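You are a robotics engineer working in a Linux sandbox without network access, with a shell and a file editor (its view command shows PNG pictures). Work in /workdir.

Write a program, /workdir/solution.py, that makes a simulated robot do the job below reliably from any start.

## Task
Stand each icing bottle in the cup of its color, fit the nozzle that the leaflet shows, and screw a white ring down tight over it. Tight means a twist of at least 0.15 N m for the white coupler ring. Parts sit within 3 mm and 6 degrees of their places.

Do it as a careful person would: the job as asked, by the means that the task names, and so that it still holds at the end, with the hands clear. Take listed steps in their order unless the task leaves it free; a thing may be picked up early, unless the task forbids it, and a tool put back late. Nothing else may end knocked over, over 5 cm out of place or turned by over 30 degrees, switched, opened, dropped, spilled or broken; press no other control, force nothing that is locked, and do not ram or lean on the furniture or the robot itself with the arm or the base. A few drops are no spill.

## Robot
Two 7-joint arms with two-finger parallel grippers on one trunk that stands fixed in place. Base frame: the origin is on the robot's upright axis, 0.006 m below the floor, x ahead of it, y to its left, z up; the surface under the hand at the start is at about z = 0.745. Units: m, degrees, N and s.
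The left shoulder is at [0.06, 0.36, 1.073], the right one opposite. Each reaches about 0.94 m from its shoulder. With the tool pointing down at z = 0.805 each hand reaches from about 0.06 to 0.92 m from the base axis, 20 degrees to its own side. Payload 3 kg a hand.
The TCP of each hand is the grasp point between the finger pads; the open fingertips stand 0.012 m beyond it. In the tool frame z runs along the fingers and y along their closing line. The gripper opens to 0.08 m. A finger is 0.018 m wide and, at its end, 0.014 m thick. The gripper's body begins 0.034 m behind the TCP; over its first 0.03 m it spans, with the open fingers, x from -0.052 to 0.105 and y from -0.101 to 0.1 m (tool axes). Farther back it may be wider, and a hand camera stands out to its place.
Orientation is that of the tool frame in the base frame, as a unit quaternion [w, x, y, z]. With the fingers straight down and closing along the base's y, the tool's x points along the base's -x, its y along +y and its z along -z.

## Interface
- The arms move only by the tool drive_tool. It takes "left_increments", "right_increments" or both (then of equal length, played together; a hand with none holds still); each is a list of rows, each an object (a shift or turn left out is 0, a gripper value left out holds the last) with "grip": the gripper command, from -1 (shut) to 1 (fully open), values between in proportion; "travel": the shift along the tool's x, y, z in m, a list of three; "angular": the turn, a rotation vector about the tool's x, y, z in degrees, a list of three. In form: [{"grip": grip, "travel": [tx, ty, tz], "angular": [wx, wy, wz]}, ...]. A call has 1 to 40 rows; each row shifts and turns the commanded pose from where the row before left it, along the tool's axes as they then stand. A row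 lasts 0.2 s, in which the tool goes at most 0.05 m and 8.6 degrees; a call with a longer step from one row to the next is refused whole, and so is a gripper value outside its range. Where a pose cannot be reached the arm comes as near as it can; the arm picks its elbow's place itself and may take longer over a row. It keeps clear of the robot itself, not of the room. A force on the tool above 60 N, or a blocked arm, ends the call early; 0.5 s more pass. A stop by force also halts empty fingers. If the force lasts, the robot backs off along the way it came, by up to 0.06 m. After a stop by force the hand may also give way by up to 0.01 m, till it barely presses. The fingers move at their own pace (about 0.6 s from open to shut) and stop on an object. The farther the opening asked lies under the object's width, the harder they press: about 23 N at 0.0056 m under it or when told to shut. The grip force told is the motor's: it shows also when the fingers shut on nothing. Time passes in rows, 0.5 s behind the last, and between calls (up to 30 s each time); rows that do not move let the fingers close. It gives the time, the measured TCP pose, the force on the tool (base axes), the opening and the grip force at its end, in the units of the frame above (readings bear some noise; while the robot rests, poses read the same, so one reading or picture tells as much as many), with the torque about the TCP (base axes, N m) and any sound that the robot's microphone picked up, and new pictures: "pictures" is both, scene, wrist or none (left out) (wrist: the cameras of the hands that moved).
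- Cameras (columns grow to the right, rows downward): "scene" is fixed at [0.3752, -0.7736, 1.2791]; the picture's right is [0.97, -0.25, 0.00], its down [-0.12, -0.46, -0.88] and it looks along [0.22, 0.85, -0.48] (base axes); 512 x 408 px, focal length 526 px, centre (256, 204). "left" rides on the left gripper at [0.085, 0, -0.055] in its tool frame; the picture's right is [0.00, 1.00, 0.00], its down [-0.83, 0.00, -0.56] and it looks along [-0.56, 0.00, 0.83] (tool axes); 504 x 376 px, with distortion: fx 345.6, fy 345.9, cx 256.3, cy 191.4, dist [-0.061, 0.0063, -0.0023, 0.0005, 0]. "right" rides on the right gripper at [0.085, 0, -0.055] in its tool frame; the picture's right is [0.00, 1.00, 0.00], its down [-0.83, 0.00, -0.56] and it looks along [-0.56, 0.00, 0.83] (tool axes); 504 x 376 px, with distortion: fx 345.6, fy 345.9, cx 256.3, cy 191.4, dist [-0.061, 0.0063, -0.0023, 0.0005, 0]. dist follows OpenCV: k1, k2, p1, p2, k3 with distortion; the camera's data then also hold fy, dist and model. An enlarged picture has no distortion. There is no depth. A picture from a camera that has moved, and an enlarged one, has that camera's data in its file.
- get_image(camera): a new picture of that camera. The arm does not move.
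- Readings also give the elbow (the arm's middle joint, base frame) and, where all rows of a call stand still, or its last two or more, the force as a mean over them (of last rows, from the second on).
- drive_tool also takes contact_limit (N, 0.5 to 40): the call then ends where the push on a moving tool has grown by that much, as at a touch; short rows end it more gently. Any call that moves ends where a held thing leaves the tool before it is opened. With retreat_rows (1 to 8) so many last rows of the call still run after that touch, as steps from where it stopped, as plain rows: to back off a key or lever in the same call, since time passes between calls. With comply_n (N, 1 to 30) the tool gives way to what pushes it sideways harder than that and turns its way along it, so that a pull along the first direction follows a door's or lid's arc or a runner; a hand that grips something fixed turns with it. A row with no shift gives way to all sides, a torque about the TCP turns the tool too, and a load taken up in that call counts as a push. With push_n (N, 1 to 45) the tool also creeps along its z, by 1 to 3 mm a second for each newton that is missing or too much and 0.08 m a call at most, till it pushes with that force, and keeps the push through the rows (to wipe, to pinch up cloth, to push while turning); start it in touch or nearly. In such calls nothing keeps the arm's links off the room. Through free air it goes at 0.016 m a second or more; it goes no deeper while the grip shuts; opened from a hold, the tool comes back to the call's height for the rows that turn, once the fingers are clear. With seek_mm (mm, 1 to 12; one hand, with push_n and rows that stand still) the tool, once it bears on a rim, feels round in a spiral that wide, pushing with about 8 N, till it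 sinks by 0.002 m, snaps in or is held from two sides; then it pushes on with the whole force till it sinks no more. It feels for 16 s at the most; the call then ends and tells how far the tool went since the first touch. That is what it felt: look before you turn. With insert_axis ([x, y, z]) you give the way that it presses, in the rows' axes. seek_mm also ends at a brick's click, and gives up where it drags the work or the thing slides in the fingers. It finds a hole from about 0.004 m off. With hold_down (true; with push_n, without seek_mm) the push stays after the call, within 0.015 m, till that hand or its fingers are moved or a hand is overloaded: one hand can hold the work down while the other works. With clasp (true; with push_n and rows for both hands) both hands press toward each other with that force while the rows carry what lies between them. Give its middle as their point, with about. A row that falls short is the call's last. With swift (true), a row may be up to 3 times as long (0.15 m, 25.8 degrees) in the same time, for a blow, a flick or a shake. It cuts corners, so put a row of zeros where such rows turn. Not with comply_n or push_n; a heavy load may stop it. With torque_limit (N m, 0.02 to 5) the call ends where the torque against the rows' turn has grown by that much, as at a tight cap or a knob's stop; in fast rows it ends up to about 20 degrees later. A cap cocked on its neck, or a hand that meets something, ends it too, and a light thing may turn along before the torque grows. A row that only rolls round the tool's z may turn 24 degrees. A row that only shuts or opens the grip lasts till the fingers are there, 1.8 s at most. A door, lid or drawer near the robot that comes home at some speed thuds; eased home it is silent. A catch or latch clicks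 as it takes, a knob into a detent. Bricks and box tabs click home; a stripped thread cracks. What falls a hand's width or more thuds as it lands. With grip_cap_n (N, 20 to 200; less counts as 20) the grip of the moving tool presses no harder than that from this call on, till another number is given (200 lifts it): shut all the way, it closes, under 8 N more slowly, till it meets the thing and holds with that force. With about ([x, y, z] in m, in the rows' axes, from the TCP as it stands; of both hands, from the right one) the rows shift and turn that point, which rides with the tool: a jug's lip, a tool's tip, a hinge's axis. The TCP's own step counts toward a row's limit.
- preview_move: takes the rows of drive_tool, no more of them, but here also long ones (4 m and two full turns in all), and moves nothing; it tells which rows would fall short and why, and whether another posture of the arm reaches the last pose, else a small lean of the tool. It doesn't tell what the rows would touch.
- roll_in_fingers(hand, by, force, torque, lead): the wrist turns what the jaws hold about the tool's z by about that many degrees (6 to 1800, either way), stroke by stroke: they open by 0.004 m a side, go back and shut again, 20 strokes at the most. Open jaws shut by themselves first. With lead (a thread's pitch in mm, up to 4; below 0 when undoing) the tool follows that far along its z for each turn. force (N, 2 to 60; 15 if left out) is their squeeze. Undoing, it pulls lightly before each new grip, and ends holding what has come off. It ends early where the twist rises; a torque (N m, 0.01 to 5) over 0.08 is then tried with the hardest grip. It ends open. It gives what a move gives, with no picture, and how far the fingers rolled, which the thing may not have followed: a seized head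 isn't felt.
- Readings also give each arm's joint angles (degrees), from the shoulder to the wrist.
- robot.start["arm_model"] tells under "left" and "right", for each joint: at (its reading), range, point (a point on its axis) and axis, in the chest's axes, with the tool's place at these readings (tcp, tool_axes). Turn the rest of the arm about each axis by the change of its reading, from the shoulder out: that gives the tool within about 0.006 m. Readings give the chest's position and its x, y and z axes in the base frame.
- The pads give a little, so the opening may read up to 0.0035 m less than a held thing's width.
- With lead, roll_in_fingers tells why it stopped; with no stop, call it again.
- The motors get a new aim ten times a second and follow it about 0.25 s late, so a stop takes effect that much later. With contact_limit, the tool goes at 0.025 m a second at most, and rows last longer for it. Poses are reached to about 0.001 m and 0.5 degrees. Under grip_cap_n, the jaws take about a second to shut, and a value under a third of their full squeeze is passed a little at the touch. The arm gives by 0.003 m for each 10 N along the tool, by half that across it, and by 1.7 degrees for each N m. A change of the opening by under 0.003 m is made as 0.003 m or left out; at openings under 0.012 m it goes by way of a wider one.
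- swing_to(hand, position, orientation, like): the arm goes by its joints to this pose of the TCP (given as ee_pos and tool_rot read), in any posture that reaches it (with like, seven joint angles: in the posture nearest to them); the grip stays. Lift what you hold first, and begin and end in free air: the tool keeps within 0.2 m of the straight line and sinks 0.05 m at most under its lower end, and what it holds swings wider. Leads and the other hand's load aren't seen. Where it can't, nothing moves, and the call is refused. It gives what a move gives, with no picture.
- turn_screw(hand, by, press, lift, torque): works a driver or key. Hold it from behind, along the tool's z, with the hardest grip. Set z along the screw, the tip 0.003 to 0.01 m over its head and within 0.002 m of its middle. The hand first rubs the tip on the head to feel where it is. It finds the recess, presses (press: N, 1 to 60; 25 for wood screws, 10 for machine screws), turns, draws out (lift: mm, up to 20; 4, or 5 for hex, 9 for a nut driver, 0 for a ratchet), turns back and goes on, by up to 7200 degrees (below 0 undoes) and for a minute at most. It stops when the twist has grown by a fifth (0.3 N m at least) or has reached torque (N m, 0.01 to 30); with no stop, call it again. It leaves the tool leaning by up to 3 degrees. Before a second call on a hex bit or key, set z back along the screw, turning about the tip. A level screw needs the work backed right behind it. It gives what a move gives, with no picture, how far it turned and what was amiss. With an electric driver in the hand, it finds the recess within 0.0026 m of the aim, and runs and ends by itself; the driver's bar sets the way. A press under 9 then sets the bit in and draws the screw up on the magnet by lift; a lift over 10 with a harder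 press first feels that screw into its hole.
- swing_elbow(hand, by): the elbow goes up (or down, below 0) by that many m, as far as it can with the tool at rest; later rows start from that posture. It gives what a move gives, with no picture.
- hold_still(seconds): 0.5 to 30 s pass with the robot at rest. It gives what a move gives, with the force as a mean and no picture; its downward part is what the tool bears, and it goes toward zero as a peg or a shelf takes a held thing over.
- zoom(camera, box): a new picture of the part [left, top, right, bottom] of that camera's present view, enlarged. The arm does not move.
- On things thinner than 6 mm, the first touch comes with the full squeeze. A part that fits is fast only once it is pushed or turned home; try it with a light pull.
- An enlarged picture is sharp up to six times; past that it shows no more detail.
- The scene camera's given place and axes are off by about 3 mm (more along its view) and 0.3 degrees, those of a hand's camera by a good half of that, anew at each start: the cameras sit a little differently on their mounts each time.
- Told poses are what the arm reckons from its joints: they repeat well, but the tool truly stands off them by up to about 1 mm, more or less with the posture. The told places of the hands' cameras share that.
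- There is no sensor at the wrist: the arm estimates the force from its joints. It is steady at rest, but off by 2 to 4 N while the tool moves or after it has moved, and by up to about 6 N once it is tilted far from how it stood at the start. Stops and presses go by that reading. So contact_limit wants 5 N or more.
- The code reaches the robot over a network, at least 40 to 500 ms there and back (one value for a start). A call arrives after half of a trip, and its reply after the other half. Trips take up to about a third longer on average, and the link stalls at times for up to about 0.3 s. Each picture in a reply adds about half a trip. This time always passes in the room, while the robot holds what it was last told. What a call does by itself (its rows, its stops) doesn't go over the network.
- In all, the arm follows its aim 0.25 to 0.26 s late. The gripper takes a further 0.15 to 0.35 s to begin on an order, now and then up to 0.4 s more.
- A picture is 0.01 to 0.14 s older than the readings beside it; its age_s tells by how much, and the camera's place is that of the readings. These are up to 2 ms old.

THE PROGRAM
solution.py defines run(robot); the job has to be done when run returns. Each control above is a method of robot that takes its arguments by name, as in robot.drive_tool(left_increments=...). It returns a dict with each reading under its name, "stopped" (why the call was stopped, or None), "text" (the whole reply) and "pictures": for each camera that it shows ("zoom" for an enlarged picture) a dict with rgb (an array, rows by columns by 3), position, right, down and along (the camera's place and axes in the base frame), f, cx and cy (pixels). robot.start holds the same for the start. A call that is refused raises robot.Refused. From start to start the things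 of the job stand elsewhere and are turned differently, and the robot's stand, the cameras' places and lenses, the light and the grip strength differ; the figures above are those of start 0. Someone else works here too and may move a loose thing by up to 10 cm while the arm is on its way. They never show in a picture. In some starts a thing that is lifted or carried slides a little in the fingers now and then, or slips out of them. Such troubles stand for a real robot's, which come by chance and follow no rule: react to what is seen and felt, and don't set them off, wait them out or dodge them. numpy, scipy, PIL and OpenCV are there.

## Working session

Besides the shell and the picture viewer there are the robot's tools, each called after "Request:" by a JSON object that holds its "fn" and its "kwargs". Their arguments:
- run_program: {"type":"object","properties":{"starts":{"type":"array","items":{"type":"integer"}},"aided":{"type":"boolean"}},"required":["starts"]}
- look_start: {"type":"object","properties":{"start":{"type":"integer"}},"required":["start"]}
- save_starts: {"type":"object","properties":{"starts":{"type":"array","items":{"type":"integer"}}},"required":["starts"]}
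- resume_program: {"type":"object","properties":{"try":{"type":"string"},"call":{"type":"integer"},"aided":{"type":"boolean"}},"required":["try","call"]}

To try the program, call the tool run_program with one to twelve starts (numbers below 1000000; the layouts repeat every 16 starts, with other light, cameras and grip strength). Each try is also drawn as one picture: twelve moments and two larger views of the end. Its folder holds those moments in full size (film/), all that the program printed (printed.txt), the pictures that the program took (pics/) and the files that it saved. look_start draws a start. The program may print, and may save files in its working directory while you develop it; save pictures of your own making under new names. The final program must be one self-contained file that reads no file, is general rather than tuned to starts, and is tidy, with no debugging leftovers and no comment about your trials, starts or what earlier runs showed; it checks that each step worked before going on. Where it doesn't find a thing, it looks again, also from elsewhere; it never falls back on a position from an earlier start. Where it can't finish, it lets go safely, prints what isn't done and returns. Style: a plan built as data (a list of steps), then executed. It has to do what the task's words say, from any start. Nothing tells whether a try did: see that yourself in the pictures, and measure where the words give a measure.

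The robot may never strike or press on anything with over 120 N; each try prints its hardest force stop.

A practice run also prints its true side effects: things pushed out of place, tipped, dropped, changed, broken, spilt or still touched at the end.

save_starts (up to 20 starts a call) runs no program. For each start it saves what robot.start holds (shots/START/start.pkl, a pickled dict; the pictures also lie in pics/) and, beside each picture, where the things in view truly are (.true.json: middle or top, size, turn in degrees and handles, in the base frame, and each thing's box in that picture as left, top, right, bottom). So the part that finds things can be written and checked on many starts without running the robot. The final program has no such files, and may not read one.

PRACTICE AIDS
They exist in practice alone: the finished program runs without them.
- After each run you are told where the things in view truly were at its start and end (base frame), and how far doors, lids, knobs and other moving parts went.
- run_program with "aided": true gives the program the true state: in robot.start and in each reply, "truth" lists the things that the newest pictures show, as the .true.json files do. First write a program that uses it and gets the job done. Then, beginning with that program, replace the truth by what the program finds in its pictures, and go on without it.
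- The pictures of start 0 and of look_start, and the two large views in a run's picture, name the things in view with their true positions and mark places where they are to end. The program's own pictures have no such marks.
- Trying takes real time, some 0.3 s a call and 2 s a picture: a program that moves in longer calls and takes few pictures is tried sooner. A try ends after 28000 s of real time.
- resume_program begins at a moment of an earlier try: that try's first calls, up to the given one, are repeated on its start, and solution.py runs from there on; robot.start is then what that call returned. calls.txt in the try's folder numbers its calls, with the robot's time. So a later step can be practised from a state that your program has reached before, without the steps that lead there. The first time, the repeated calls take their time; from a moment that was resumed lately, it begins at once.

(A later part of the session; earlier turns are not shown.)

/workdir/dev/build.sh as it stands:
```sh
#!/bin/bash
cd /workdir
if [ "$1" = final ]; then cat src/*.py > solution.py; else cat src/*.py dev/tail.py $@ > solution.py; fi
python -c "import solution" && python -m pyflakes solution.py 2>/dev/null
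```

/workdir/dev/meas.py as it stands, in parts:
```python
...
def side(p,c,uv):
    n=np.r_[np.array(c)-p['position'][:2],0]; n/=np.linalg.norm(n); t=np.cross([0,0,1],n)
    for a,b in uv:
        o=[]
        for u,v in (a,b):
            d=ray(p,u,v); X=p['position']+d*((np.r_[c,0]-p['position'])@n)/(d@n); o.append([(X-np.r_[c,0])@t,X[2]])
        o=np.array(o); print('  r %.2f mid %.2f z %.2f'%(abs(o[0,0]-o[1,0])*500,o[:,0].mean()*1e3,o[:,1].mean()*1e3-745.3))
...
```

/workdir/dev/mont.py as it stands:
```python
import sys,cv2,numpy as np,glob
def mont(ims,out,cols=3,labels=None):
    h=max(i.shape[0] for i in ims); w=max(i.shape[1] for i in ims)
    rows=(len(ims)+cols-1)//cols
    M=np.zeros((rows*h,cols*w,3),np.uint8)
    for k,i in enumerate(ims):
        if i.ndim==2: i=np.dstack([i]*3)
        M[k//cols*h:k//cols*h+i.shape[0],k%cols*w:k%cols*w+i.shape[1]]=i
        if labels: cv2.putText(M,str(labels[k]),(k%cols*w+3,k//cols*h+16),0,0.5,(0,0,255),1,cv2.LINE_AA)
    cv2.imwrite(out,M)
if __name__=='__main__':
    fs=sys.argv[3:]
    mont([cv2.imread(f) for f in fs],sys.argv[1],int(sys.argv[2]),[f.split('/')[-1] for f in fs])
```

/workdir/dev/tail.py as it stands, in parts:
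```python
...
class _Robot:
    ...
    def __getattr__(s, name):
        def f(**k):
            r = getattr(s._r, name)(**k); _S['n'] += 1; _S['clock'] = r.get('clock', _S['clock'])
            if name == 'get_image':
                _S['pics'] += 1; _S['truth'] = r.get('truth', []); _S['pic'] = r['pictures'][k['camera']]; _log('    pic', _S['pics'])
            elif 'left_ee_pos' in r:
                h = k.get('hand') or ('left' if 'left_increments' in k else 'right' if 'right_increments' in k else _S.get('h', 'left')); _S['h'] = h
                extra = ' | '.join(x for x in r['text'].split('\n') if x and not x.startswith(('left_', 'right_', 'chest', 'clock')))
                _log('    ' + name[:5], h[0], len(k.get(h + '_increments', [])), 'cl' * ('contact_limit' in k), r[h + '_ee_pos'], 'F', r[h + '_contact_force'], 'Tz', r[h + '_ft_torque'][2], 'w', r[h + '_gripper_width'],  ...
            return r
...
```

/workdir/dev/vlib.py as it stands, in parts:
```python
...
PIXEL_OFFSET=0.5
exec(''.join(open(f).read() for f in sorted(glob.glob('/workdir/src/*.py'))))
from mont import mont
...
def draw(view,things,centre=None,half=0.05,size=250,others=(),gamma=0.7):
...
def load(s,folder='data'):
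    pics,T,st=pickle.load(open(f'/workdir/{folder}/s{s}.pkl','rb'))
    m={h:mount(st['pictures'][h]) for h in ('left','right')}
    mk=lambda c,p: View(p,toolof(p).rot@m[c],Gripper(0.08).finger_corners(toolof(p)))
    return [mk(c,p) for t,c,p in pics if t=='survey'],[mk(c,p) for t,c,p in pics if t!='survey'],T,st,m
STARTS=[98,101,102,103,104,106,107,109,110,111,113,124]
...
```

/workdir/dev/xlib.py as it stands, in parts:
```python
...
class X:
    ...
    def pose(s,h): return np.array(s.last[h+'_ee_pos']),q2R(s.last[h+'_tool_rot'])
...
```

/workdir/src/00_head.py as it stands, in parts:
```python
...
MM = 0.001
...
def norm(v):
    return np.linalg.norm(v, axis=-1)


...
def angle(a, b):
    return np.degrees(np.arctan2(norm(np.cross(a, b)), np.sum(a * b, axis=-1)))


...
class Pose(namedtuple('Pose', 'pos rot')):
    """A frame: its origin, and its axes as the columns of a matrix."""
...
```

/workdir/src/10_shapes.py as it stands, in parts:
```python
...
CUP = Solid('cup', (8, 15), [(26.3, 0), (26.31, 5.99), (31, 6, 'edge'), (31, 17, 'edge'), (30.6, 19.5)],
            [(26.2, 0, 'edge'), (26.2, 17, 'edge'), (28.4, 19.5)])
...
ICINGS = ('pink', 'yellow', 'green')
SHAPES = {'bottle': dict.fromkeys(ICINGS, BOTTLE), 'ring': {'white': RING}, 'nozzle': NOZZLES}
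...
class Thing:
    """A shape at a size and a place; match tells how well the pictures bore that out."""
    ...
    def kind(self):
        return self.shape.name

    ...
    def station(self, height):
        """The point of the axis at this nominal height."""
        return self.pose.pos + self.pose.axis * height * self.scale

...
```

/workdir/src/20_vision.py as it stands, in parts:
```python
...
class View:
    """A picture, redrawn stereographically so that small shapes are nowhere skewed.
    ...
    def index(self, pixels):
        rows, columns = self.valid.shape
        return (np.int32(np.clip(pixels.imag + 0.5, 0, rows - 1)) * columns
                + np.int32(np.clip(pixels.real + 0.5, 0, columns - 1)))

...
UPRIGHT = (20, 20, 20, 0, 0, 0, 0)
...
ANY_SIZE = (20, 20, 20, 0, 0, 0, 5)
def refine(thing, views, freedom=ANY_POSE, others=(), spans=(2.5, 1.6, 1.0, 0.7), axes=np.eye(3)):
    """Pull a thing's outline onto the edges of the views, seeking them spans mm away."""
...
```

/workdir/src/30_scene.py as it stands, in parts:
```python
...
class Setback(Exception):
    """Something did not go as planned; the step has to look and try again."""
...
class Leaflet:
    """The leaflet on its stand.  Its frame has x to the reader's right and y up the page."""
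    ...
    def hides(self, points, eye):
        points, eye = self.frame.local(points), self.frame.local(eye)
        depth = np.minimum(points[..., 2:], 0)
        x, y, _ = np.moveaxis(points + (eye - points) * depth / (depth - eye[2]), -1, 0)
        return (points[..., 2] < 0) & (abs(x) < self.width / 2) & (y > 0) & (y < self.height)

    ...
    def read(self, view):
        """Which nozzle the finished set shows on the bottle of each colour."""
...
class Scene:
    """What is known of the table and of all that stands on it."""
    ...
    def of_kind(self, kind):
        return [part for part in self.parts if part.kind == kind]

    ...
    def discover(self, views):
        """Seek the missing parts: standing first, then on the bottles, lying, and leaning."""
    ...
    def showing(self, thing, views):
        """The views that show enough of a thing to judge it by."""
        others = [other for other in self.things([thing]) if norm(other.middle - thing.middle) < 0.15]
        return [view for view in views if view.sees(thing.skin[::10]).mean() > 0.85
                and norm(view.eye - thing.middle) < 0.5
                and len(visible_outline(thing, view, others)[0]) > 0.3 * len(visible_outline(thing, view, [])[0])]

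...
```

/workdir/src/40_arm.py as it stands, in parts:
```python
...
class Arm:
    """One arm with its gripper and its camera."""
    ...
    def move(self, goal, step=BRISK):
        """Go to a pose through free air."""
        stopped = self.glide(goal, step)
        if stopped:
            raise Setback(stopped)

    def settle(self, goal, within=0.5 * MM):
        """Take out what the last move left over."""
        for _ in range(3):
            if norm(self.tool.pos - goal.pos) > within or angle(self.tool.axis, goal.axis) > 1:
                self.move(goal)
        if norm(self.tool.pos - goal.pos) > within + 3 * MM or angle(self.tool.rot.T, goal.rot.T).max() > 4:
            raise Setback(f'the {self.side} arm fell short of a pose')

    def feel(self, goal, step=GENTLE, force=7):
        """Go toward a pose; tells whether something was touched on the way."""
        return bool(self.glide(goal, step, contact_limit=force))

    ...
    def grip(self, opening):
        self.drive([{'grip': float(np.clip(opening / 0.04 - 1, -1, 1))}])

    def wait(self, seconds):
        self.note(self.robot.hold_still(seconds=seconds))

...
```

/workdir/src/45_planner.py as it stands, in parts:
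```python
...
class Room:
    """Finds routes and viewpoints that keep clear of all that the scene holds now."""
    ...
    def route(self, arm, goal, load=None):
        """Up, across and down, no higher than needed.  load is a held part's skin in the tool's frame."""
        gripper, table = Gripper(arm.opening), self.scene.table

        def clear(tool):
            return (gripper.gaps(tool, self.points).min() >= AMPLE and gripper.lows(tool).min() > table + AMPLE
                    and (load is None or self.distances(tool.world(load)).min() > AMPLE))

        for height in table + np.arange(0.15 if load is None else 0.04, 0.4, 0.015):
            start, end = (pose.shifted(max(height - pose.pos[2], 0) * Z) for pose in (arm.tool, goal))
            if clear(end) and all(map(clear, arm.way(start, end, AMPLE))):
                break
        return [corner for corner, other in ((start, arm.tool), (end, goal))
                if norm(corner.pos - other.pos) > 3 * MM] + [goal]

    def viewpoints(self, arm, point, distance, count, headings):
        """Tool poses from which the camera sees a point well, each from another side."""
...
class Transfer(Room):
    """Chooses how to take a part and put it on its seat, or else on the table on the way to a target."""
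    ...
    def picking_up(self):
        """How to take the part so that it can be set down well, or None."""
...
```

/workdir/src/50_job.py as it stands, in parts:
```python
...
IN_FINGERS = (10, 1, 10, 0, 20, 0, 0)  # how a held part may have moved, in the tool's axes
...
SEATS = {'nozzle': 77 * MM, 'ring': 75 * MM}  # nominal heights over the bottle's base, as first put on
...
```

```bash
cd /workdir/dev && cat >> vlib.py <<'E'
class Fake:
    def __init__(s,st): s.start=st
    def get_image(s,camera): return {'pictures':s.start['pictures']}
def arms_of(st): return [Arm(Fake(st),h) for h in ('left','right')]
def hs(h): return h and '%s c%.1f p%.0f l%.0f o%.0f'%(h.arm.side[0],h.cost,angle(-h.tool.axis,h.part.pose.axis),angle(-h.tool.axis,Z),h.opening*1e3)
E
cat > p1.py <<'E'
from vlib import *
for s in [int(a) for a in sys.argv[1:]] or STARTS:
    V,L,T,st,m=load(s); S=Scene(V); S.discover(V); A=arms_of(st); o=[]
    for i,p in enumerate(sorted(S.parts,key=lambda p:p.kind)):
        icing={'gold':'pink','silver':'yellow','blue':'green','white':ICINGS[i%3]}.get(p.colour,p.colour)
        seat=replace(p,pose=Pose(S.cups[icing].station(SEATS.get(p.kind,0)),np.eye(3))); t0=time.time()
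        h=Transfer(S,A,p,seat,seat.middle).picking_up(); t1=time.time()
        n=[len(Room(S).viewpoints(a,p.middle,0.18,2,range(0,360,30))) for a in A]
        o.append('%s %s %.1fs v%d%d %.1fs'%(str(p)[0]+p.kind[0],hs(h),t1-t0,*n,time.time()-t1))
        p.pose=seat.pose
    print(s,' | '.join(o))
E
(python p1.py 98 101 102 103 104 106 > /tmp/a.txt 2>&1 &  python p1.py 107 109 110 111 113 124 > /tmp/b.txt 2>&1; wait; cat /tmp/a.txt /tmp/b.txt)
```

```text
98 yb l c0.0 p0 l0 o74 0.1s v22 0.1s | pb l c0.1 p0 l0 o74 0.1s v22 0.1s | gb l c0.3 p0 l0 o74 0.1s v21 0.1s | bn r c1.0 p0 l0 o51 0.4s v22 0.1s | gn r c0.9 p0 l0 o51 0.2s v02 0.1s | sn r c0.0 p0 l0 o51 0.1s v12 0.1s | wr r c3.5 p12 l12 o66 0.4s v02 0.1s | wr r c0.1 p0 l0 o66 0.1s v02 0.1s | wr r c0.2 p0 l0 o66 0.1s v12 0.1s
101 gb l c0.0 p0 l0 o76 0.1s v20 0.1s | pb l c0.0 p0 l0 o76 0.1s v22 0.1s | yb l c0.1 p0 l0 o76 0.1s v20 0.1s | gn l c0.8 p0 l0 o52 0.6s v22 0.1s | sn l c0.0 p0 l0 o52 0.1s v22 0.1s | bn l c1.0 p0 l0 o52 0.5s v22 0.1s | wr r c0.4 p0 l0 o68 0.1s v12 0.1s | wr r c0.3 p0 l0 o68 0.1s v12 0.1s | wr r c0.3 p0 l0 o68 0.1s v22 0.1s
102 pb l c0.0 p0 l0 o79 0.1s v21 0.1s | yb l c0.0 p0 l0 o79 0.1s v22 0.1s | gb l c0.0 p0 l0 o79 0.1s v22 0.1s | gn r c3.0 p0 l0 o54 0.5s v22 0.1s | sn l c0.4 p0 l0 o54 0.6s v22 0.1s | bn r c5.0 p24 l24 o54 1.0s v12 0.1s | wr None 1.4s v22 0.1s | wr r c0.6 p0 l0 o71 0.5s v12 0.1s | wr l c0.6 p0 l0 o71 1.0s v22 0.1s
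103 pb l c0.0 p0 l0 o80 0.1s v20 0.1s | yb l c0.0 p0 l0 o80 0.2s v21 0.1s | gb l c0.0 p0 l0 o80 0.1s v21 0.1s | bn r c0.0 p0 l0 o54 0.1s v22 0.1s | gn l c1.4 p0 l0 o54 0.2s v21 0.1s | sn r c0.7 p0 l0 o54 0.1s v22 0.1s | wr l c0.7 p0 l0 o71 1.0s v22 0.1s | wr r c1.2 p0 l0 o71 0.6s v12 0.1s | wr l c6.0 p12 l12 o61 2.1s v22 0.1s
104 pb l c0.0 p0 l0 o74 0.1s v20 0.1s | gb l c0.0 p0 l0 o74 0.1s v22 0.1s | yb l c0.0 p0 l0 o74 0.2s v22 0.1s | gn r c4.1 p24 l24 o51 0.4s v12 0.1s | bn l c9.0 p35 l35 o32 15.1s v22 0.1s | sn r c0.9 p0 l0 o51 0.2s v22 0.1s | wr r c0.2 p0 l0 o66 0.1s v12 0.1s | wr r c0.1 p0 l0 o66 0.1s v22 0.1s | wr r c0.2 p0 l0 o66 0.3s v22 0.1s
106 yb l c0.0 p0 l0 o76 0.1s v21 0.1s | pb l c0.1 p0 l0 o76 0.1s v22 0.1s | gb r c0.8 p0 l0 o76 0.1s v22 0.1s | bn r c0.0 p0 l0 o52 0.1s v02 0.1s | gn r c8.2 p70 l27 o52 2.0s v22 0.1s | sn None 11.2s v22 0.1s | wr r c0.2 p0 l0 o68 0.1s v12 0.1s | wr r c0.2 p0 l0 o68 0.2s v22 0.1s | wr r c4.4 p12 l12 o68 1.5s v22 0.1s
107 pb l c0.0 p0 l0 o75 0.1s v22 0.1s | yb l c0.0 p0 l0 o75 0.1s v22 0.1s | gb l c0.4 p0 l0 o75 0.1s v22 0.1s | sn r c0.1 p0 l0 o52 0.1s v22 0.1s | bn r c5.5 p24 l24 o52 1.0s v12 0.1s | gn l c0.1 p0 l0 o52 0.2s v22 0.1s | wr r c0.2 p0 l0 o67 0.1s v22 0.1s | wr r c0.2 p0 l0 o67 0.1s v22 0.1s | wr r c0.2 p0 l0 o67 0.1s v02 0.1s
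109 gb l c0.0 p0 l0 o75 0.1s v21 0.1s | pb l c0.1 p0 l0 o75 0.1s v22 0.1s | yb l c0.1 p0 l0 o75 0.1s v21 0.1s | bn r c0.0 p0 l0 o51 0.1s v02 0.1s | sn r c0.3 p0 l0 o51 0.1s v12 0.1s | gn l c0.1 p0 l0 o51 0.1s v22 0.1s | wr r c0.4 p0 l0 o67 0.1s v22 0.1s | wr r c0.1 p0 l0 o67 0.1s v22 0.1s | wr r c0.1 p0 l0 o67 0.2s v22 0.1s
110 pb r c0.0 p0 l0 o77 0.1s v22 0.1s | yb l c0.1 p0 l0 o77 0.1s v22 0.1s | gb r c0.0 p0 l0 o77 0.1s v22 0.1s | bn r c0.3 p0 l0 o52 0.1s v12 0.1s | sn r c0.4 p0 l0 o52 0.1s v02 0.1s | gn r c0.9 p0 l0 o52 0.2s v22 0.1s | wr r c0.3 p0 l0 o69 0.1s v02 0.1s | wr r c0.3 p0 l0 o69 0.2s v22 0.1s | wr r c0.4 p0 l0 o69 0.1s v02 0.1s
111 gb r c0.0 p0 l0 o80 0.1s v22 0.1s | yb l c0.2 p0 l0 o80 0.1s v22 0.1s | pb l c0.1 p0 l0 o80 0.1s v21 0.1s | sn r c4.0 p24 l24 o54 0.4s v02 0.1s | bn r c0.9 p0 l0 o54 0.3s v22 0.1s | gn r c3.9 p0 l0 o54 0.6s v22 0.1s | wr r c3.0 p0 l0 o71 0.5s v12 0.1s | wr r c0.6 p0 l0 o71 0.4s v22 0.1s
113 pb l c0.0 p0 l0 o76 0.0s v21 0.1s | yb r c0.2 p0 l0 o76 0.1s v22 0.1s | gb r c0.1 p0 l0 o76 0.2s v22 0.1s | gn r c0.0 p0 l0 o52 0.1s v12 0.1s | bn r c3.7 p12 l12 o52 0.3s v12 0.1s | sn r c16.3 p120 l12 o50 2.1s v22 0.1s | wr r c0.2 p0 l0 o68 0.1s v12 0.1s | wr r c0.2 p0 l0 o68 0.2s v22 0.1s | wr r c0.4 p0 l0 o68 0.2s v22 0.1s
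124 pb l c0.0 p0 l0 o76 0.1s v22 0.1s | gb r c0.3 p0 l0 o76 0.1s v22 0.1s | yb r c0.0 p0 l0 o76 0.1s v22 0.1s | sn r c0.9 p0 l0 o52 0.2s v22 0.1s | gn r c0.1 p0 l0 o52 0.1s v12 0.1s | bn r c12.4 p100 l1 o52 5.0s v12 0.1s | wr r c0.3 p0 l0 o68 0.1s v02 0.1s | wr r c0.4 p0 l0 o68 0.1s v02 0.1s | wr r c0.3 p0 l0 o68 0.3s v22 0.1s
```

Request:
{"fn": "run_program", "kwargs": {"starts": [109,110,98], "aided": true}}

```text
start 109: the program ran to its end; ended at 203 s after 150 calls; force stops 0; side effects: none; picture: runs/020_start109/film.png
truly, at the start (base frame, m): pink icing bottle middle [0.758, 0.171, 0.783], turned -14.0 degrees; gold star nozzle middle [0.42, -0.051, 0.761], turned -139.0 degrees; yellow icing bottle middle [0.767, 0.263, 0.783], turned 10.0 degrees; silver round nozzle middle [0.804, -0.26, 0.761], turned 26.0 degrees; green icing bottle middle [0.452, 0.237, 0.783], turned 96.0 degrees; blue ribbon nozzle middle [0.526, -0.371, 0.761], turned -165.0 degrees; white coupler ring middle [0.565, -0.269, 0.749], turned -124.0 degrees; white coupler ring middle [0.531, -0.195, 0.749], turned -83.0 degrees; white coupler ring middle [0.516, 0.015, 0.749], turned 2.0 degrees; nozzle peg board middle [0.72, -0.211, 0.75], turned -93.0 degrees
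truly, at the end (base frame, m): pink icing bottle middle [0.648, 0.126, 0.787], turned -14.0 degrees; gold star nozzle middle [0.42, -0.051, 0.761], turned -139.0 degrees; yellow icing bottle middle [0.643, 0.043, 0.787], turned 10.0 degrees; silver round nozzle middle [0.804, -0.26, 0.761], turned 26.0 degrees; green icing bottle middle [0.64, -0.039, 0.787], turned 97.0 degrees; blue ribbon nozzle middle [0.526, -0.371, 0.761], turned -165.0 degrees; white coupler ring middle [0.565, -0.269, 0.749], turned -124.0 degrees; white coupler ring middle [0.531, -0.195, 0.749], turned -83.0 degrees; white coupler ring middle [0.516, 0.015, 0.749], turned 2.0 degrees
read the leaflet: the leaflet could not be read
read the leaflet: the leaflet could not be read
Not done: read the leaflet; fit the nozzle on the pink bottle; fit the nozzle on the yellow bottle; fit the nozzle on the green bottle; put a ring on the pink bottle; screw the ring on the pink bottle tight; put a ring on the yellow bottle; screw the ring on the yellow bottle tight; put a ring on the green bottle; screw the ring on the green bottle tight

start 110: the program ran to its end; ended at 188 s after 167 calls; force stops 0; side effects: none; picture: runs/020_start110/film.png
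truly, at the start (base frame, m): pink icing bottle middle [0.718, -0.018, 0.776], turned -67.0 degrees; gold star nozzle middle [0.714, -0.232, 0.754], turned 137.0 degrees; yellow icing bottle middle [0.498, 0.122, 0.776], turned -7.0 degrees; silver round nozzle middle [0.389, -0.323, 0.754], turned 21.0 degrees; green icing bottle middle [0.704, -0.158, 0.776], turned 68.0 degrees; blue ribbon nozzle middle [0.709, -0.298, 0.754], turned -177.0 degrees; white coupler ring middle [0.454, -0.148, 0.741], turned 71.0 degrees; white coupler ring middle [0.476, -0.397, 0.741], turned 46.0 degrees; white coupler ring middle [0.582, -0.607, 0.741], turned -69.0 degrees; nozzle peg board middle [0.631, -0.392, 0.742], turned -97.0 degrees; leaflet middle [0.875, -0.262, 0.863], turned -104.0 degrees
truly, at the end (base frame, m): pink icing bottle middle [0.585, -0.046, 0.781], turned -67.0 degrees; gold star nozzle middle [0.714, -0.232, 0.754], turned 137.0 degrees; yellow icing bottle middle [0.574, -0.132, 0.781], turned -26.0 degrees; silver round nozzle middle [0.389, -0.323, 0.754], turned 21.0 degrees; green icing bottle middle [0.563, -0.219, 0.781], turned 69.0 degrees; blue ribbon nozzle middle [0.709, -0.298, 0.754], turned -177.0 degrees; white coupler ring middle [0.454, -0.148, 0.741], turned 71.0 degrees; white coupler ring middle [0.476, -0.397, 0.741], turned 46.0 degrees; white coupler ring middle [0.582, -0.607, 0.741], turned -69.0 degrees
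read the leaflet: the leaflet could not be read
read the leaflet: the leaflet could not be read
Not done: read the leaflet; fit the nozzle on the pink bottle; fit the nozzle on the yellow bottle; fit the nozzle on the green bottle; put a ring on the pink bottle; screw the ring on the pink bottle tight; put a ring on the yellow bottle; screw the ring on the yellow bottle tight; put a ring on the green bottle; screw the ring on the green bottle tight

start 98: the program ran to its end; ended at 239 s after 146 calls; force stops 0; side effects: none; picture: runs/020_start98/film.png
truly, at the start (base frame, m): pink icing bottle middle [0.555, 0.224, 0.781], turned -40.0 degrees; gold star nozzle middle [0.474, -0.485, 0.76], turned -142.0 degrees; yellow icing bottle middle [0.678, 0.143, 0.781], turned -5.0 degrees; silver round nozzle middle [0.739, -0.339, 0.76], turned 132.0 degrees; green icing bottle middle [0.689, 0.349, 0.781], turned -2.0 degrees; blue ribbon nozzle middle [0.671, -0.115, 0.76], turned -45.0 degrees; white coupler ring middle [0.339, -0.313, 0.747], turned 93.0 degrees; white coupler ring middle [0.451, -0.244, 0.747], turned 78.0 degrees; white coupler ring middle [0.487, -0.421, 0.747], turned -22.0 degrees; nozzle peg board middle [0.642, -0.326, 0.748], turned -92.0 degrees; leaflet middle [0.865, -0.001, 0.875], turned -104.0 degrees
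truly, at the end (base frame, m): pink icing bottle middle [0.562, 0.009, 0.785], turned -55.0 degrees; gold star nozzle middle [0.474, -0.485, 0.76], turned -142.0 degrees; yellow icing bottle middle [0.56, -0.074, 0.785], turned -5.0 degrees; silver round nozzle middle [0.739, -0.339, 0.76], turned 132.0 degrees; green icing bottle middle [0.557, -0.156, 0.785], turned -46.0 degrees; blue ribbon nozzle middle [0.671, -0.115, 0.76], turned -45.0 degrees; white coupler ring middle [0.339, -0.313, 0.747], turned 93.0 degrees; white coupler ring middle [0.451, -0.244, 0.747], turned 78.0 degrees; white coupler ring middle [0.487, -0.421, 0.747], turned -22.0 degrees
read the leaflet: the leaflet could not be read
read the leaflet: the leaflet could not be read
Not done: read the leaflet; fit the nozzle on the pink bottle; fit the nozzle on the yellow bottle; fit the nozzle on the green bottle; put a ring on the pink bottle; screw the ring on the pink bottle tight; put a ring on the yellow bottle; screw the ring on the yellow bottle tight; put a ring on the green bottle; screw the ring on the green bottle tight
```

```bash
cd /workdir; grep -v '  drive\|  pic\|  has' runs/020_start110/log.txt | cut -c1-150 | head -70; sed -n '/fit bottle pink/,/fit bottle yellow/p' runs/020_start109/log.txt | cut -c1-190 | grep -v ' seen' | head -40
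```

```text
   2    0.0     1 == survey
  28   25.5     8   table 0.7313 scale 1.021 [array([-0.7, -2.4,  5.5]), array([-0.8,  1.7,  1.6])]
  28   25.5     8 == read_leaflet
  30   35.5     8   SETBACK the leaflet is partly out of sight
  32   37.0     8   SETBACK the leaflet is partly out of sight
  34   39.5     8   SETBACK the leaflet is partly out of sight
  34   39.5     8   SETBACK the leaflet could not be read
  34   39.5     8 == recover
  35   40.8     8     hold_ r 0  [0.7584, -0.207, 0.9844] F [-0.3, 1.0, 1.1] Tz -0.1 w 0.0799 j [13, 34, -1, 81, 1, 64, 45] ey -0.30 
  35   40.8     8 == read_leaflet
  37   42.8     8   SETBACK the leaflet is partly out of sight
  39   44.2     8   SETBACK the leaflet is partly out of sight
  41   46.0     8   SETBACK the leaflet is partly out of sight
  41   46.0     8   SETBACK the leaflet could not be read
  41   46.0     8 == recover
  42   47.2     8     hold_ r 0  [0.7582, -0.2055, 0.9843] F [0.8, 0.1, -0.9] Tz -0.06 w 0.0799 j [13, 34, 0, 82, 0, 63, 46] ey -0.30 
  42   47.2     8 == fit bottle pink
  49   55.1     9   seen pink bottle [717.6 -18.1 776.8] t0 m0.85 err[-0.4 -0.1  0.8]/0 d [-1.4 -0.   2.2]
  49   55.1     9   PICK right cost 0.01 pitch 0 lean 0 twist 42 open 77 at [717.6 -18.1 789.9] tilt 0
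  58   65.7     9   PUT right cost 0.01 pitch 0 lean 0 twist 46 open 77 at [585.  -46.  792.5] tilt 0
  61   68.0     9   inhand True pink bottle [589.2 -42.9 818.2] t0 m0.70 err[ 4.2  2.1 -2.8]/0 slid [-4.9 -0.2  4. ] 0.0
  64   72.1     9   lower False aim [-4.2 -2.6] end [ 0.3  0.1 15.9]
  64   72.1     9   PUT right cost 0.00 pitch 0 lean 0 twist 46 open 77 at [580.7 -48.3 796.5] tilt 0
  68   74.8    10   inhand True pink bottle [586.6 -46.  820.6] t0 m0.73 err[ 4.6  2.  -3.4]/2 slid [-1.1  0.1  0.4] 0.0
  71   80.1    10   lower True aim [-1.2  0.5] end [ 1.7  0.2 -1.1]
  81   88.9    10   seen pink cup [585.5 -45.9 745.3] t0 m0.60 d [0.5 0.1 0. ]
  81   88.9    10   seen yellow cup [ 574.  -132.4  745.3] t0 m0.52 d [ 0.1 -0.3  0. ]
  81   88.9    10   seen pink bottle [585.4 -46.1 780.6] t0 m0.83 err[ 0.4 -0.1 -0.4]/0 d [-1.6 -0.9  1.9]
  81   88.9    10 == fit bottle yellow
  90   99.8    10   seen yellow bottle [497.6 121.9 775.9] t0 m0.85 err[-0.4 -0.1 -0.1]/0 d [-0.4 -0.6  0.8]
  90   99.8    10   PICK left cost 0.13 pitch 0 lean 0 twist -104 open 77 at [497.6 121.9 789. ] tilt 0
  97  108.8    10   PUT left cost 0.13 pitch 0 lean 0 twist -119 open 77 at [ 574.  -132.4  792.5] tilt 0
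 101  113.1    11   inhand True yellow bottle [ 578.6 -128.9  817.2] t4 m0.77 err[ 4.6  3.1 -5.8]/0 slid [-6.   0.2  5.3] 4.4
 104  117.3    11   lower False aim [-6.5 -3.2] end [ 0.3  0.6 14.7]
 104  117.3    11   PUT left cost 0.14 pitch 4 lean 4 twist -106 open 77 at [ 566.9 -134.4  797.3] tilt 0
 108  120.2    11   inhand True yellow bottle [ 575.9 -131.9  820.2] t0 m0.76 err[ 7.9  2.1 -6.8]/6 slid [-1.7 -0.   1.8] 0.0
 113  127.1    11   lower True aim [-2.2  0.4] end [ 1.2  0.6 -0.1]
 123  136.2    12   seen yellow cup [ 573.8 -132.5  745.3] t0 m0.60 d [-0.2 -0.2  0. ]
 123  136.2    12   seen green cup [ 562.9 -219.   745.3] t0 m0.51 d [ 0.2 -0.2  0. ]
 123  136.2    12   seen yellow bottle [ 573.3 -131.9  780. ] t0 m0.79 err[-0.7  0.1 -1. ]/0 d [-1.7 -0.8  0.4]
 123  136.2    12 == fit bottle green
 132  147.7    12   seen green bottle [ 704.1 -158.5  776.9] t0 m0.79 err[ 0.1 -0.5  0.9]/0 d [-1.1  0.3  1. ]
 132  147.7    12   seen gold nozzle [ 713.2 -231.1  754.3] t0 m0.61 err[-0.8  0.9  0.3]/0 d [-1.6  1.2  1.8]
 132  147.7    12   PICK right cost 0.00 pitch 0 lean 0 twist 2 open 77 at [ 704.1 -158.5  789.9] tilt 0
 139  156.2    12   PUT right cost 0.00 pitch 0 lean 0 twist 1 open 77 at [ 562.9 -219.   792.5] tilt 0
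 142  159.4    12   inhand True green bottle [ 567.1 -211.2  814.6] t5 m0.74 err[ 4.1  6.8 -7.4]/0 slid [-7.6  0.   7.4] 5.3
 148  166.5    13   lower False aim [-5.6 -8. ] end [-0.3  0.6 15.7]
 148  166.5    13   PUT right cost 0.00 pitch 5 lean 5 twist -2 open 77 at [ 558.2 -227.2  799.1] tilt 0
 152  169.0    13   inhand True green bottle [ 562.7 -218.8  822.2] t0 m0.72 err[ 3.7  7.2 -5.8]/5 slid [ 0.2  0.  -1. ] 0.0
 155  174.6    13   lower True aim [-0.1  1.7] end [ 0.7  2.3 -2.9]
 165  183.5    13   seen yellow cup [ 573.5 -129.5  745.3] t0 m0.59 d [-0.3  3.1  0. ]
 165  183.5    13   seen green cup [ 562.9 -218.5  745.3] t0 m0.42 d [-0.   0.4  0. ]
 165  183.5    13   seen white ring [ 454.9 -147.8  741.2] t0 m0.71 err[0.9 0.2 0.2]/0 d [0.  0.2 3.6]
 165  183.5    13   seen yellow bottle [ 573.6 -132.5  781.2] t0 m0.75 err[-0.4 -0.5  0.2]/0 d [ 0.3 -0.6  1.2]
 165  183.5    13   seen green bottle [ 562.3 -218.5  780.7] t0 m0.78 err[-0.7  0.5 -0.3]/0 d [-2.  -4.2  3.7]
 167  188.2    13 == end
  45   69.9     8 == fit bottle pink
  46   71.4     8     drive l 3  [0.7433, 0.1776, 0.8907] F [0.3, 1.3, -0.7] Tz 0.08 w 0.0799 j [9, 39, 6, 88, -5, 52, -12] ey 0.31 !! left joints allow a turn about the tool's z of: [220.0,
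  47   72.4     8     drive l 1  [0.7437, 0.1776, 0.8755] F [-0.4, 0.6, -0.4] Tz 0.16 w 0.0799 j [9, 41, 6, 87, -5, 51, -11] ey 0.30 !! left joints allow a turn about the tool's z of: [220.0
  48   72.4     8     pic 21
  49   74.6     8     drive l 1  [0.7434, 0.1787, 0.8906] F [0.1, 0.6, -1.4] Tz -0.05 w 0.0799 j [9, 39, 6, 87, -5, 53, -11] ey 0.31 !! left joints allow a turn about the tool's z of: [220.0
  50   77.0     8     drive l 8  [0.7436, 0.1623, 0.891] F [1.0, 2.5, -0.3] Tz 0.04 w 0.0799 j [19, 40, -3, 86, 3, 53, 44] ey 0.28 !! left joints allow a turn about the tool's z of: [280.0, 
  51   77.9     8     drive l 1  [0.7433, 0.1621, 0.8755] F [0.8, 0.2, 0.9] Tz 0.09 w 0.0799 j [19, 41, -3, 86, 3, 51, 44] ey 0.28 !! left joints allow a turn about the tool's z of: [280.0, 
  52   77.9     8     pic 22
  52   77.9     8   PICK left cost 0.02 pitch 0 lean 0 twist -90 open 75 at [757.4 170.2 793.4] tilt 0
  53   79.5     9     drive l 1  [0.7429, 0.162, 0.8905] F [0.5, 0.7, -1.3] Tz 0.11 w 0.0799 j [19, 40, -3, 86, 3, 53, 44] ey 0.28 !! left joints allow a turn about the tool's z of: [280.0, 
  54   80.4     9     drive l 1  [0.7577, 0.1695, 0.8909] F [-0.2, 0.0, -0.6] Tz 0.06 w 0.0799 j [18, 42, -4, 82, 3, 54, 43] ey 0.28 !! left joints allow a turn about the tool's z of: [280.0
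  55   81.6     9     drive l 1  [0.7578, 0.1708, 0.8485] F [0.3, 1.6, 0.4] Tz 0.05 w 0.0799 j [18, 46, -3, 83, 3, 50, 43] ey 0.28 !! left joints allow a turn about the tool's z of: [280.0, 
  56   83.1     9     drive l 1  [0.7576, 0.1705, 0.8486] F [0.1, 1.8, 0.5] Tz 0.14 w 0.0749 j [18, 46, -3, 83, 3, 51, 43] ey 0.28 !! left joints allow a turn about the tool's z of: [280.0, 
  57   83.1     9     pic 23
  58   86.5     9     drive l 11 cl [0.7583, 0.1704, 0.794] F [1.0, 1.1, 1.3] Tz 0.16 w 0.0749 j [17, 51, -3, 81, 3, 46, 43] ey 0.27 !! left joints allow a turn about the tool's z of: [280.0
  59   87.5     9     drive l 1  [0.757, 0.1707, 0.793] F [1.1, 0.2, 0.9] Tz 0.13 w 0.0749 j [18, 51, -3, 82, 3, 46, 43] ey 0.27 !! left joints allow a turn about the tool's z of: [280.0, -9
  60   89.4     9     drive l 1  [0.7571, 0.1708, 0.7932] F [1.0, 0.4, 0.9] Tz 0.13 w 0.0461 j [18, 51, -3, 82, 3, 46, 43] ey 0.27 !! left joints allow a turn about the tool's z of: [280.0, 
  60   89.4     9   PUT left cost 0.02 pitch 0 lean 0 twist -97 open 75 at [647.6 125.5 797.4] tilt 0
  61   90.5     9     drive l 1  [0.7561, 0.1701, 0.8402] F [0.2, -0.1, -1.7] Tz -0.01 w 0.0461 j [18, 46, -3, 83, 3, 50, 43] ey 0.27 !! left joints allow a turn about the tool's z of: [280.
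  62   92.0     9     drive l 3  [0.6485, 0.1257, 0.8392] F [1.4, 0.8, -0.3] Tz 0.11 w 0.0461 j [24, 32, -3, 108, 3, 39, 49] ey 0.26 !! left joints allow a turn about the tool's z of: [290.0
  63   92.0     9     pic 24
  63   92.0     9   inhand True pink bottle [649.6 126.4 827.8] t0 m0.75 err[ 0.6  0.4 -1.2]/0 slid [-1.9 -0.1  0.2] 0.0
  64   93.6     9     drive l 1  [0.6458, 0.125, 0.8388] F [1.3, 0.7, -0.4] Tz 0.1 w 0.0461 j [25, 32, -3, 108, 2, 38, 50] ey 0.26 !! left joints allow a turn about the tool's z of: [290.0, 
  65   95.2     9     drive l 4 cl [0.6467, 0.1262, 0.822] F [-0.3, 0.4, -0.8] Tz 0.17 w 0.0461 j [24, 34, -3, 108, 3, 37, 50] ey 0.26 !! left joints allow a turn about the tool's z of: [290
  66   96.2     9     drive l 1  [0.6464, 0.1251, 0.8205] F [-0.1, 0.3, -1.0] Tz 0.23 w 0.0461 j [24, 34, -3, 108, 3, 36, 49] ey 0.26 !! left joints allow a turn about the tool's z of: [290.
  67   97.1     9     drive l 1  [0.6455, 0.1257, 0.8215] F [0.5, -0.1, -1.5] Tz 0.07 w 0.0461 j [24, 34, -2, 108, 3, 37, 49] ey 0.26 !! left joints allow a turn about the tool's z of: [290.
  68   98.1     9     drive l 1  [0.6455, 0.1257, 0.8214] F [0.9, -0.2, -1.3] Tz 0.07 w 0.0461 j [24, 34, -3, 108, 3, 36, 49] ey 0.26 !! left joints allow a turn about the tool's z of: [290.
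  69  101.1     9     drive l 11 cl [0.6468, 0.1257, 0.7971] F [0.7, 0.2, 0.8] Tz 0.13 w 0.0461 j [25, 37, -3, 108, 2, 34, 50] ey 0.25 !! left joints allow a turn about the tool's z of: [290
  69  101.1     9   lower True aim [-2.  -0.1] end [ 0.9  0.3 -0.5]
  70  102.4     9     drive l 1  [0.6455, 0.1252, 0.7973] F [1.1, 1.3, 0.0] Tz 0.15 w 0.0751 j [25, 37, -3, 108, 2, 34, 50] ey 0.25 !! left joints allow a turn about the tool's z of: [290.0,
  71  103.8     9     drive l 3  [0.6454, 0.1251, 0.8515] F [0.2, 0.3, -1.7] Tz 0.01 w 0.0751 j [25, 31, -3, 109, 2, 39, 50] ey 0.26 !! left joints allow a turn about the tool's z of: [290.0
  72  104.8     9     drive l 1  [0.6456, 0.1252, 0.8907] F [0.5, 0.4, -0.3] Tz 0.04 w 0.0751 j [25, 26, -3, 109, 2, 43, 50] ey 0.27 !! left joints allow a turn about the tool's z of: [290.0
  73  105.8     9     drive l 1  [0.6342, 0.1174, 0.8908] F [0.9, 1.2, 0.2] Tz 0.02 w 0.0751 j [26, 26, -3, 110, 2, 43, 51] ey 0.27 !! left joints allow a turn about the tool's z of: [290.0,
  74  106.9     9     drive l 1  [0.634, 0.1178, 0.8792] F [0.4, 0.2, 0.4] Tz 0.08 w 0.0751 j [26, 27, -3, 111, 2, 41, 51] ey 0.27 !! left joints allow a turn about the tool's z of: [290.0, 
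  75  106.9     9     pic 25
  76  108.4     9     drive l 1  [0.6343, 0.1177, 0.8916] F [0.2, -0.3, -1.5] Tz 0.01 w 0.0751 j [26, 25, -3, 111, 2, 43, 51] ey 0.27 !! left joints allow a turn about the tool's z of: [290.
  77  110.7     9     drive l 8  [0.6331, 0.1338, 0.8908] F [0.6, 0.6, -1.3] Tz 0.03 w 0.0751 j [15, 25, 6, 112, -4, 42, -6] ey 0.30 !! left joints allow a turn about the tool's z of: [230.0
  78  111.7     9     drive l 1  [0.6332, 0.1339, 0.8798] F [-0.1, 0.6, -0.6] Tz 0.14 w 0.0751 j [15, 26, 6, 112, -4, 41, -5] ey 0.30 !! left joints allow a turn about the tool's z of: [230.
  79  111.7     9     pic 26
  79  111.7     9 == fit bottle yellow
```

```bash
cd /workdir/dev && sed -i "s/('left_', 'right_', 'chest', 'clock')/('left_', 'right_', 'chest', 'clock', 'left joints allow', 'right joints allow')/" tail.py && cat >> vlib.py <<'E'
def unpk(t):
    k,c,s,p,m=t; return Thing(CUP if k=='cup' else SHAPES[k][c],s,Pose(*p),c,m)
def dump(run,name):
    import os
    d=pickle.load(open(f'/workdir/runs/{run}/{name}.pkl','rb')); lf=None; S=None
    f=f'/workdir/runs/{run}/scene.pkl'
    if os.path.exists(f):
        sc=pickle.load(open(f,'rb')); lf=Leaflet.__new__(Leaflet); lf.frame=Pose(*sc['leaflet'][0]); lf.width,lf.height=sc['leaflet'][1:]
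        S=Scene.__new__(Scene); S.fixed=cKDTree(sc['fixed']); S.spots=sc['spots']; S.leaflet=lf; S.last_seen={}
        if 'parts' in d: S.table,S.scale=d['table'],d['scale']; S.parts=[unpk(t) for t in d['parts']]; S.cups={t[1]:unpk(t) for t in d['cups']}
    return [View(*v,None if name.startswith('sur') else lf) for v in d['views']],S,d
def names(run,tag): return sorted(f.split('/')[-1][:-4] for f in glob.glob(f'/workdir/runs/{run}/{tag}*.pkl'))
E
cat > h1.py <<'E'
from vlib import *
ims=[]
for run in ('020_start110','020_start109'):
  for n in names(run,'hand')[:5:2][:3 if '110' in run else 1]:
    V,S,d=dump(run,n); h=unpk(d['held']); tool=Pose(*d['tool']); p=replace(h,pose=tool@h.pose)
    f=refine(p,V,IN_FINGERS[:4]+(0,0,0),axes=tool.rot)
    print(n,f.match,(f.middle-p.middle)@tool.rot*1e3,[t['size'] for t in d['truth'] if t['name'].startswith(p.colour)],p.scale)
    ims.append(draw(V[0],[p,f],p.middle,0.06,450))
mont(ims,'v.png',2)
E
python h1.py
```

```text
hand024 0.7009738877387944 [-4.8664 -0.1791  3.963 ] [[0.051, 0.051, 0.088]] 1.0211685975019276
hand031 0.6523040173822754 [-4.2298  0.1184  2.3532] [[0.051, 0.051, 0.088]] 1.0211685975019276
hand038 0.6259393463016646 [-5.3216  0.0514  2.4805] [[0.051, 0.051, 0.088]] 1.0211685975019276
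hand024 0.7509697007811013 [-1.8325 -0.0966  0.1701] [[0.049, 0.049, 0.084]] 0.9728874380960465
```

View /workdir/dev/v.png

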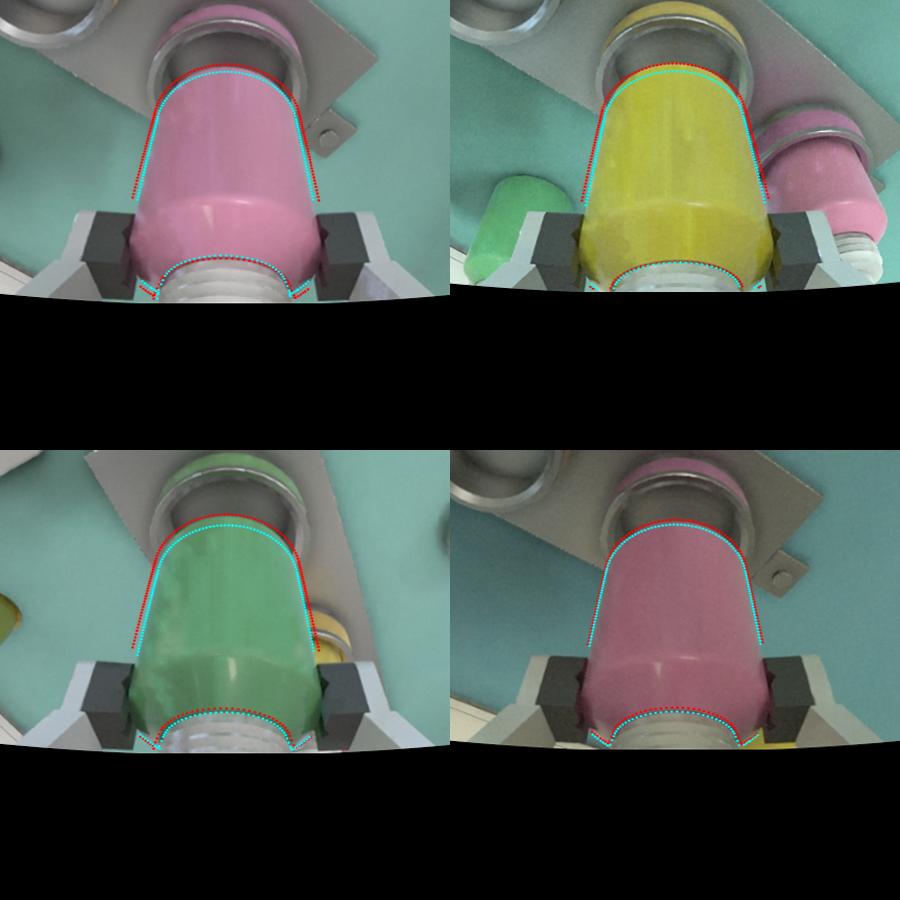

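```bash
cd /workdir && for r in 110 109 98; do grep table runs/020_start$r/log.txt | cut -c17-; grep -B1 PUT runs/020_start$r/log.txt | grep -o ' w [0-9.]*' | tr '\n' ' '; echo; grep inhand runs/020_start$r/log.txt | cut -c17-; done; cd dev; cat > h2.py <<'E'
from vlib import *
ims=[]
for run in ('020_start110','020_start109','020_start98'):
  for n in names(run,'upd')[:6:2]:
    V,S,d=dump(run,n)
    for p in S.of_kind('bottle'):
        if len(S.showing(p,V))==2 and norm(V[0].eye-p.middle)<0.2:
            f=refine(p,V,ANY_SIZE); g=refine(p,V,UPRIGHT); print(run,n,p,'%.3f %.3f'%(p.scale,f.scale),f.match,((f.pose.pos-p.pose.pos)*1e3).round(1),[((refine(g,[v],UPRIGHT).middle-g.middle)@v.axes*1e3).round(1) for v in V])
            if '110' in run: ims.append(draw(V[0],[g],p.middle,0.055,400))
mont(ims,'v.png',3)
E
python h2.py
```

```text
8   table 0.7313 scale 1.021 [array([-0.7, -2.4,  5.5]), array([-0.8,  1.7,  1.6])]
 w 0.0469  w 0.0475  w 0.0472 
9   inhand True pink bottle [589.2 -42.9 818.2] t0 m0.70 err[ 4.2  2.1 -2.8]/0 slid [-4.9 -0.2  4. ] 0.0
0   inhand True pink bottle [586.6 -46.  820.6] t0 m0.73 err[ 4.6  2.  -3.4]/2 slid [-1.1  0.1  0.4] 0.0
1   inhand True yellow bottle [ 578.6 -128.9  817.2] t4 m0.77 err[ 4.6  3.1 -5.8]/0 slid [-6.   0.2  5.3] 4.4
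1   inhand True yellow bottle [ 575.9 -131.9  820.2] t0 m0.76 err[ 7.9  2.1 -6.8]/6 slid [-1.7 -0.   1.8] 0.0
2   inhand True green bottle [ 567.1 -211.2  814.6] t5 m0.74 err[ 4.1  6.8 -7.4]/0 slid [-7.6  0.   7.4] 5.3
3   inhand True green bottle [ 562.7 -218.8  822.2] t0 m0.72 err[ 3.7  7.2 -5.8]/5 slid [ 0.2  0.  -1. ] 0.0
8   table 0.7406 scale 0.973 [array([ 2. , -0.1, -0.4]), array([-1.8,  0.1,  2.4])]
 w 0.0461  w 0.0456  w 0.0463 
9   inhand True pink bottle [649.6 126.4 827.8] t0 m0.75 err[ 0.6  0.4 -1.2]/0 slid [-1.9 -0.1  0.2] 0.0
0   inhand True yellow bottle [645.5  42.7 826.7] t0 m0.77 err[ 0.5  0.7 -1.3]/1 slid [-2.3 -0.7  1.3] 0.0
2   inhand True green bottle [641.5 -38.8 826.7] t2 m0.82 err[ 2.5  1.2 -3.3]/0 slid [-3.4  0.   1.6] 2.3
7   table 0.7388 scale 0.968 [array([-0.7, -0.8,  1.6]), array([-0.4, -0.7, -0.2])]
 w 0.047  w 0.047  w 0.047 
9   inhand True pink bottle [561.8   8.3 825.9] t0 m0.82 err[-0.2 -0.7  0.9]/0 slid [-0.5 -0.1  0.4] 0.0
0   inhand True yellow bottle [557.8 -76.1 825.6] t0 m0.86 err[-1.2 -0.1 -0.4]/0 slid [-1.4  0.1  0.2] 0.0
2   inhand True green bottle [ 556.5 -158.4  826.7] t0 m0.76 err[ 0.5 -0.4 -0.3]/1 slid [-1.2 -0.1 -0.8] 0.0
020_start110 upd022 pink bottle 1.021 1.010 0.8815118759565633 [-1.6 -0.   3.4] [array([-0.2,  0.3,  1.3]), array([0.1, 0.2, 1.3])]
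020_start110 upd029 yellow bottle 1.021 1.012 0.8781797722446836 [-0.6 -0.6  1.7] [array([-0.1,  0.2,  0.8]), array([0.1, 0.2, 1.3])]
020_start110 upd036 green bottle 1.021 1.006 0.833422493192368 [-1.4  0.2  2.7] [array([-0.1,  0.3,  1.3]), array([0.2, 0.4, 2.1])]
020_start109 upd022 pink bottle 0.973 0.973 0.875402694567613 [ 0.2 -0.1  0. ] [array([0. , 0.1, 0. ]), array([ 0. , -0.1,  0.1])]
020_start109 upd028 yellow bottle 0.973 0.967 0.8735724029359002 [-0.2  0.2  0.9] [array([-0.1,  0.2,  0.9]), array([ 0.1, -0. ,  0.7])]
020_start109 upd034 green bottle 0.973 0.972 0.859939697335202 [ 0.2 -0.1  0.1] [array([-0. , -0.2, -0.2]), array([-0. ,  0.2,  0.3])]
020_start98 upd022 pink bottle 0.968 0.965 0.8478451425991319 [-0.1 -0.3  0.6] [array([ 0.1, -0.2,  0.5]), array([-0. ,  0.2,  0.4])]
020_start98 upd028 yellow bottle 0.968 0.965 0.8289062001808746 [ 0.4 -0.7  0.2] [array([ 0.1, -0.3, -0.2]), array([0. , 0.4, 0.8])]
020_start98 upd034 green bottle 0.968 0.968 0.8087636067261715 [ 0.2 -0.4 -0.4] [array([-0. , -0.1, -0.5]), array([-0. ,  0.1,  0.4])]
```

View /workdir/dev/v.png

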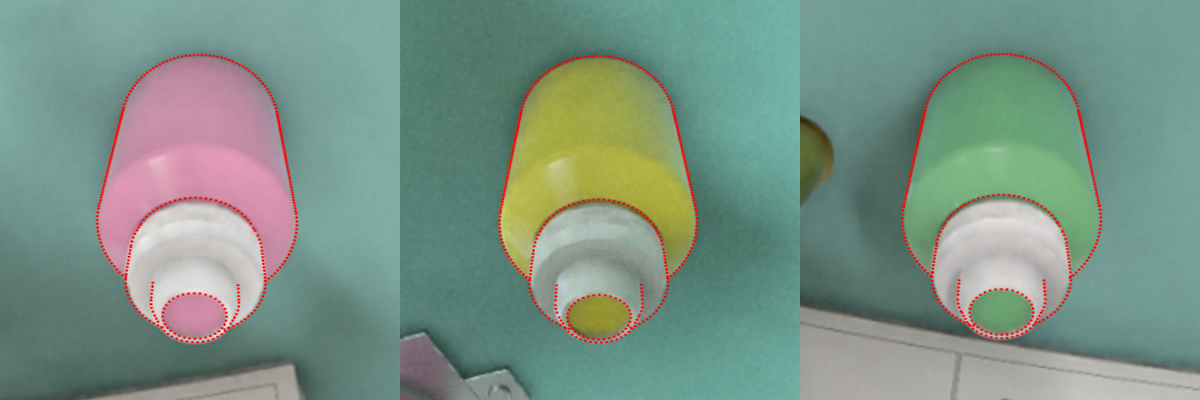

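```bash
cd /workdir && cat > dev/ed.py <<'E'
import glob
def sub(a,b,n=1):
    fs=[f for f in sorted(glob.glob('/workdir/src/*.py')) if a in open(f).read()]
    c=sum(open(f).read().count(a) for f in fs); assert c==n,(c,a)
    for f in fs:
        s=open(f).read(); open(f,'w').write(s.replace(a,b))
def between(a,b,new):
    fs=[f for f in sorted(glob.glob('/workdir/src/*.py')) if a in open(f).read()]; assert len(fs)==1,(fs,a)
    s=open(fs[0]).read(); assert s.count(a)==1,a; i=s.index(a); j=s.index(b,i+1) if b else len(s)
    open(fs[0],'w').write(s[:i]+new+s[j:])
E
cd dev; python - <<'E'
from ed import *
sub("return (points[..., 2] < 0) & (abs(x)","return (points[..., 2] < -MM) & (abs(x)")
sub("np.clip(opening / 0.04 - 1, -1, 1))}])","np.clip(opening / 0.04 - 1, -1, 1))}], grip_cap_n=20)")
sub("np.arange(0.15 if load is None","np.arange(0.12 if load is None")
between("    def settle(self","    def feel(",'''    def settle(self, goal, within=0.5 * MM):
        """Let the arm come to rest, and take out what its last move left over."""
        for _ in range(3):
            self.wait(0.7)
            if norm(self.tool.pos - goal.pos) < within and angle(self.tool.axis, goal.axis) < 1:
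                break
            self.move(goal)
        if norm(self.tool.pos - goal.pos) > within + 3 * MM or angle(self.tool.rot.T, goal.rot.T).max() > 4:
            raise Setback(f'the {self.side} arm fell short of a pose')

''')
E
./build.sh
cat > /workdir/dev/show.sh <<'E'
#!/bin/bash
# condensed log
grep -v '  drive\|  pic\|  has\|  hold_\|  swing' /workdir/runs/$1/log.txt | grep -v "${2:-zzzz}" | cut -c1-${3:-150} | sed 's/  */ /g'
E
chmod +x show.sh
```

```text
(no output)
```

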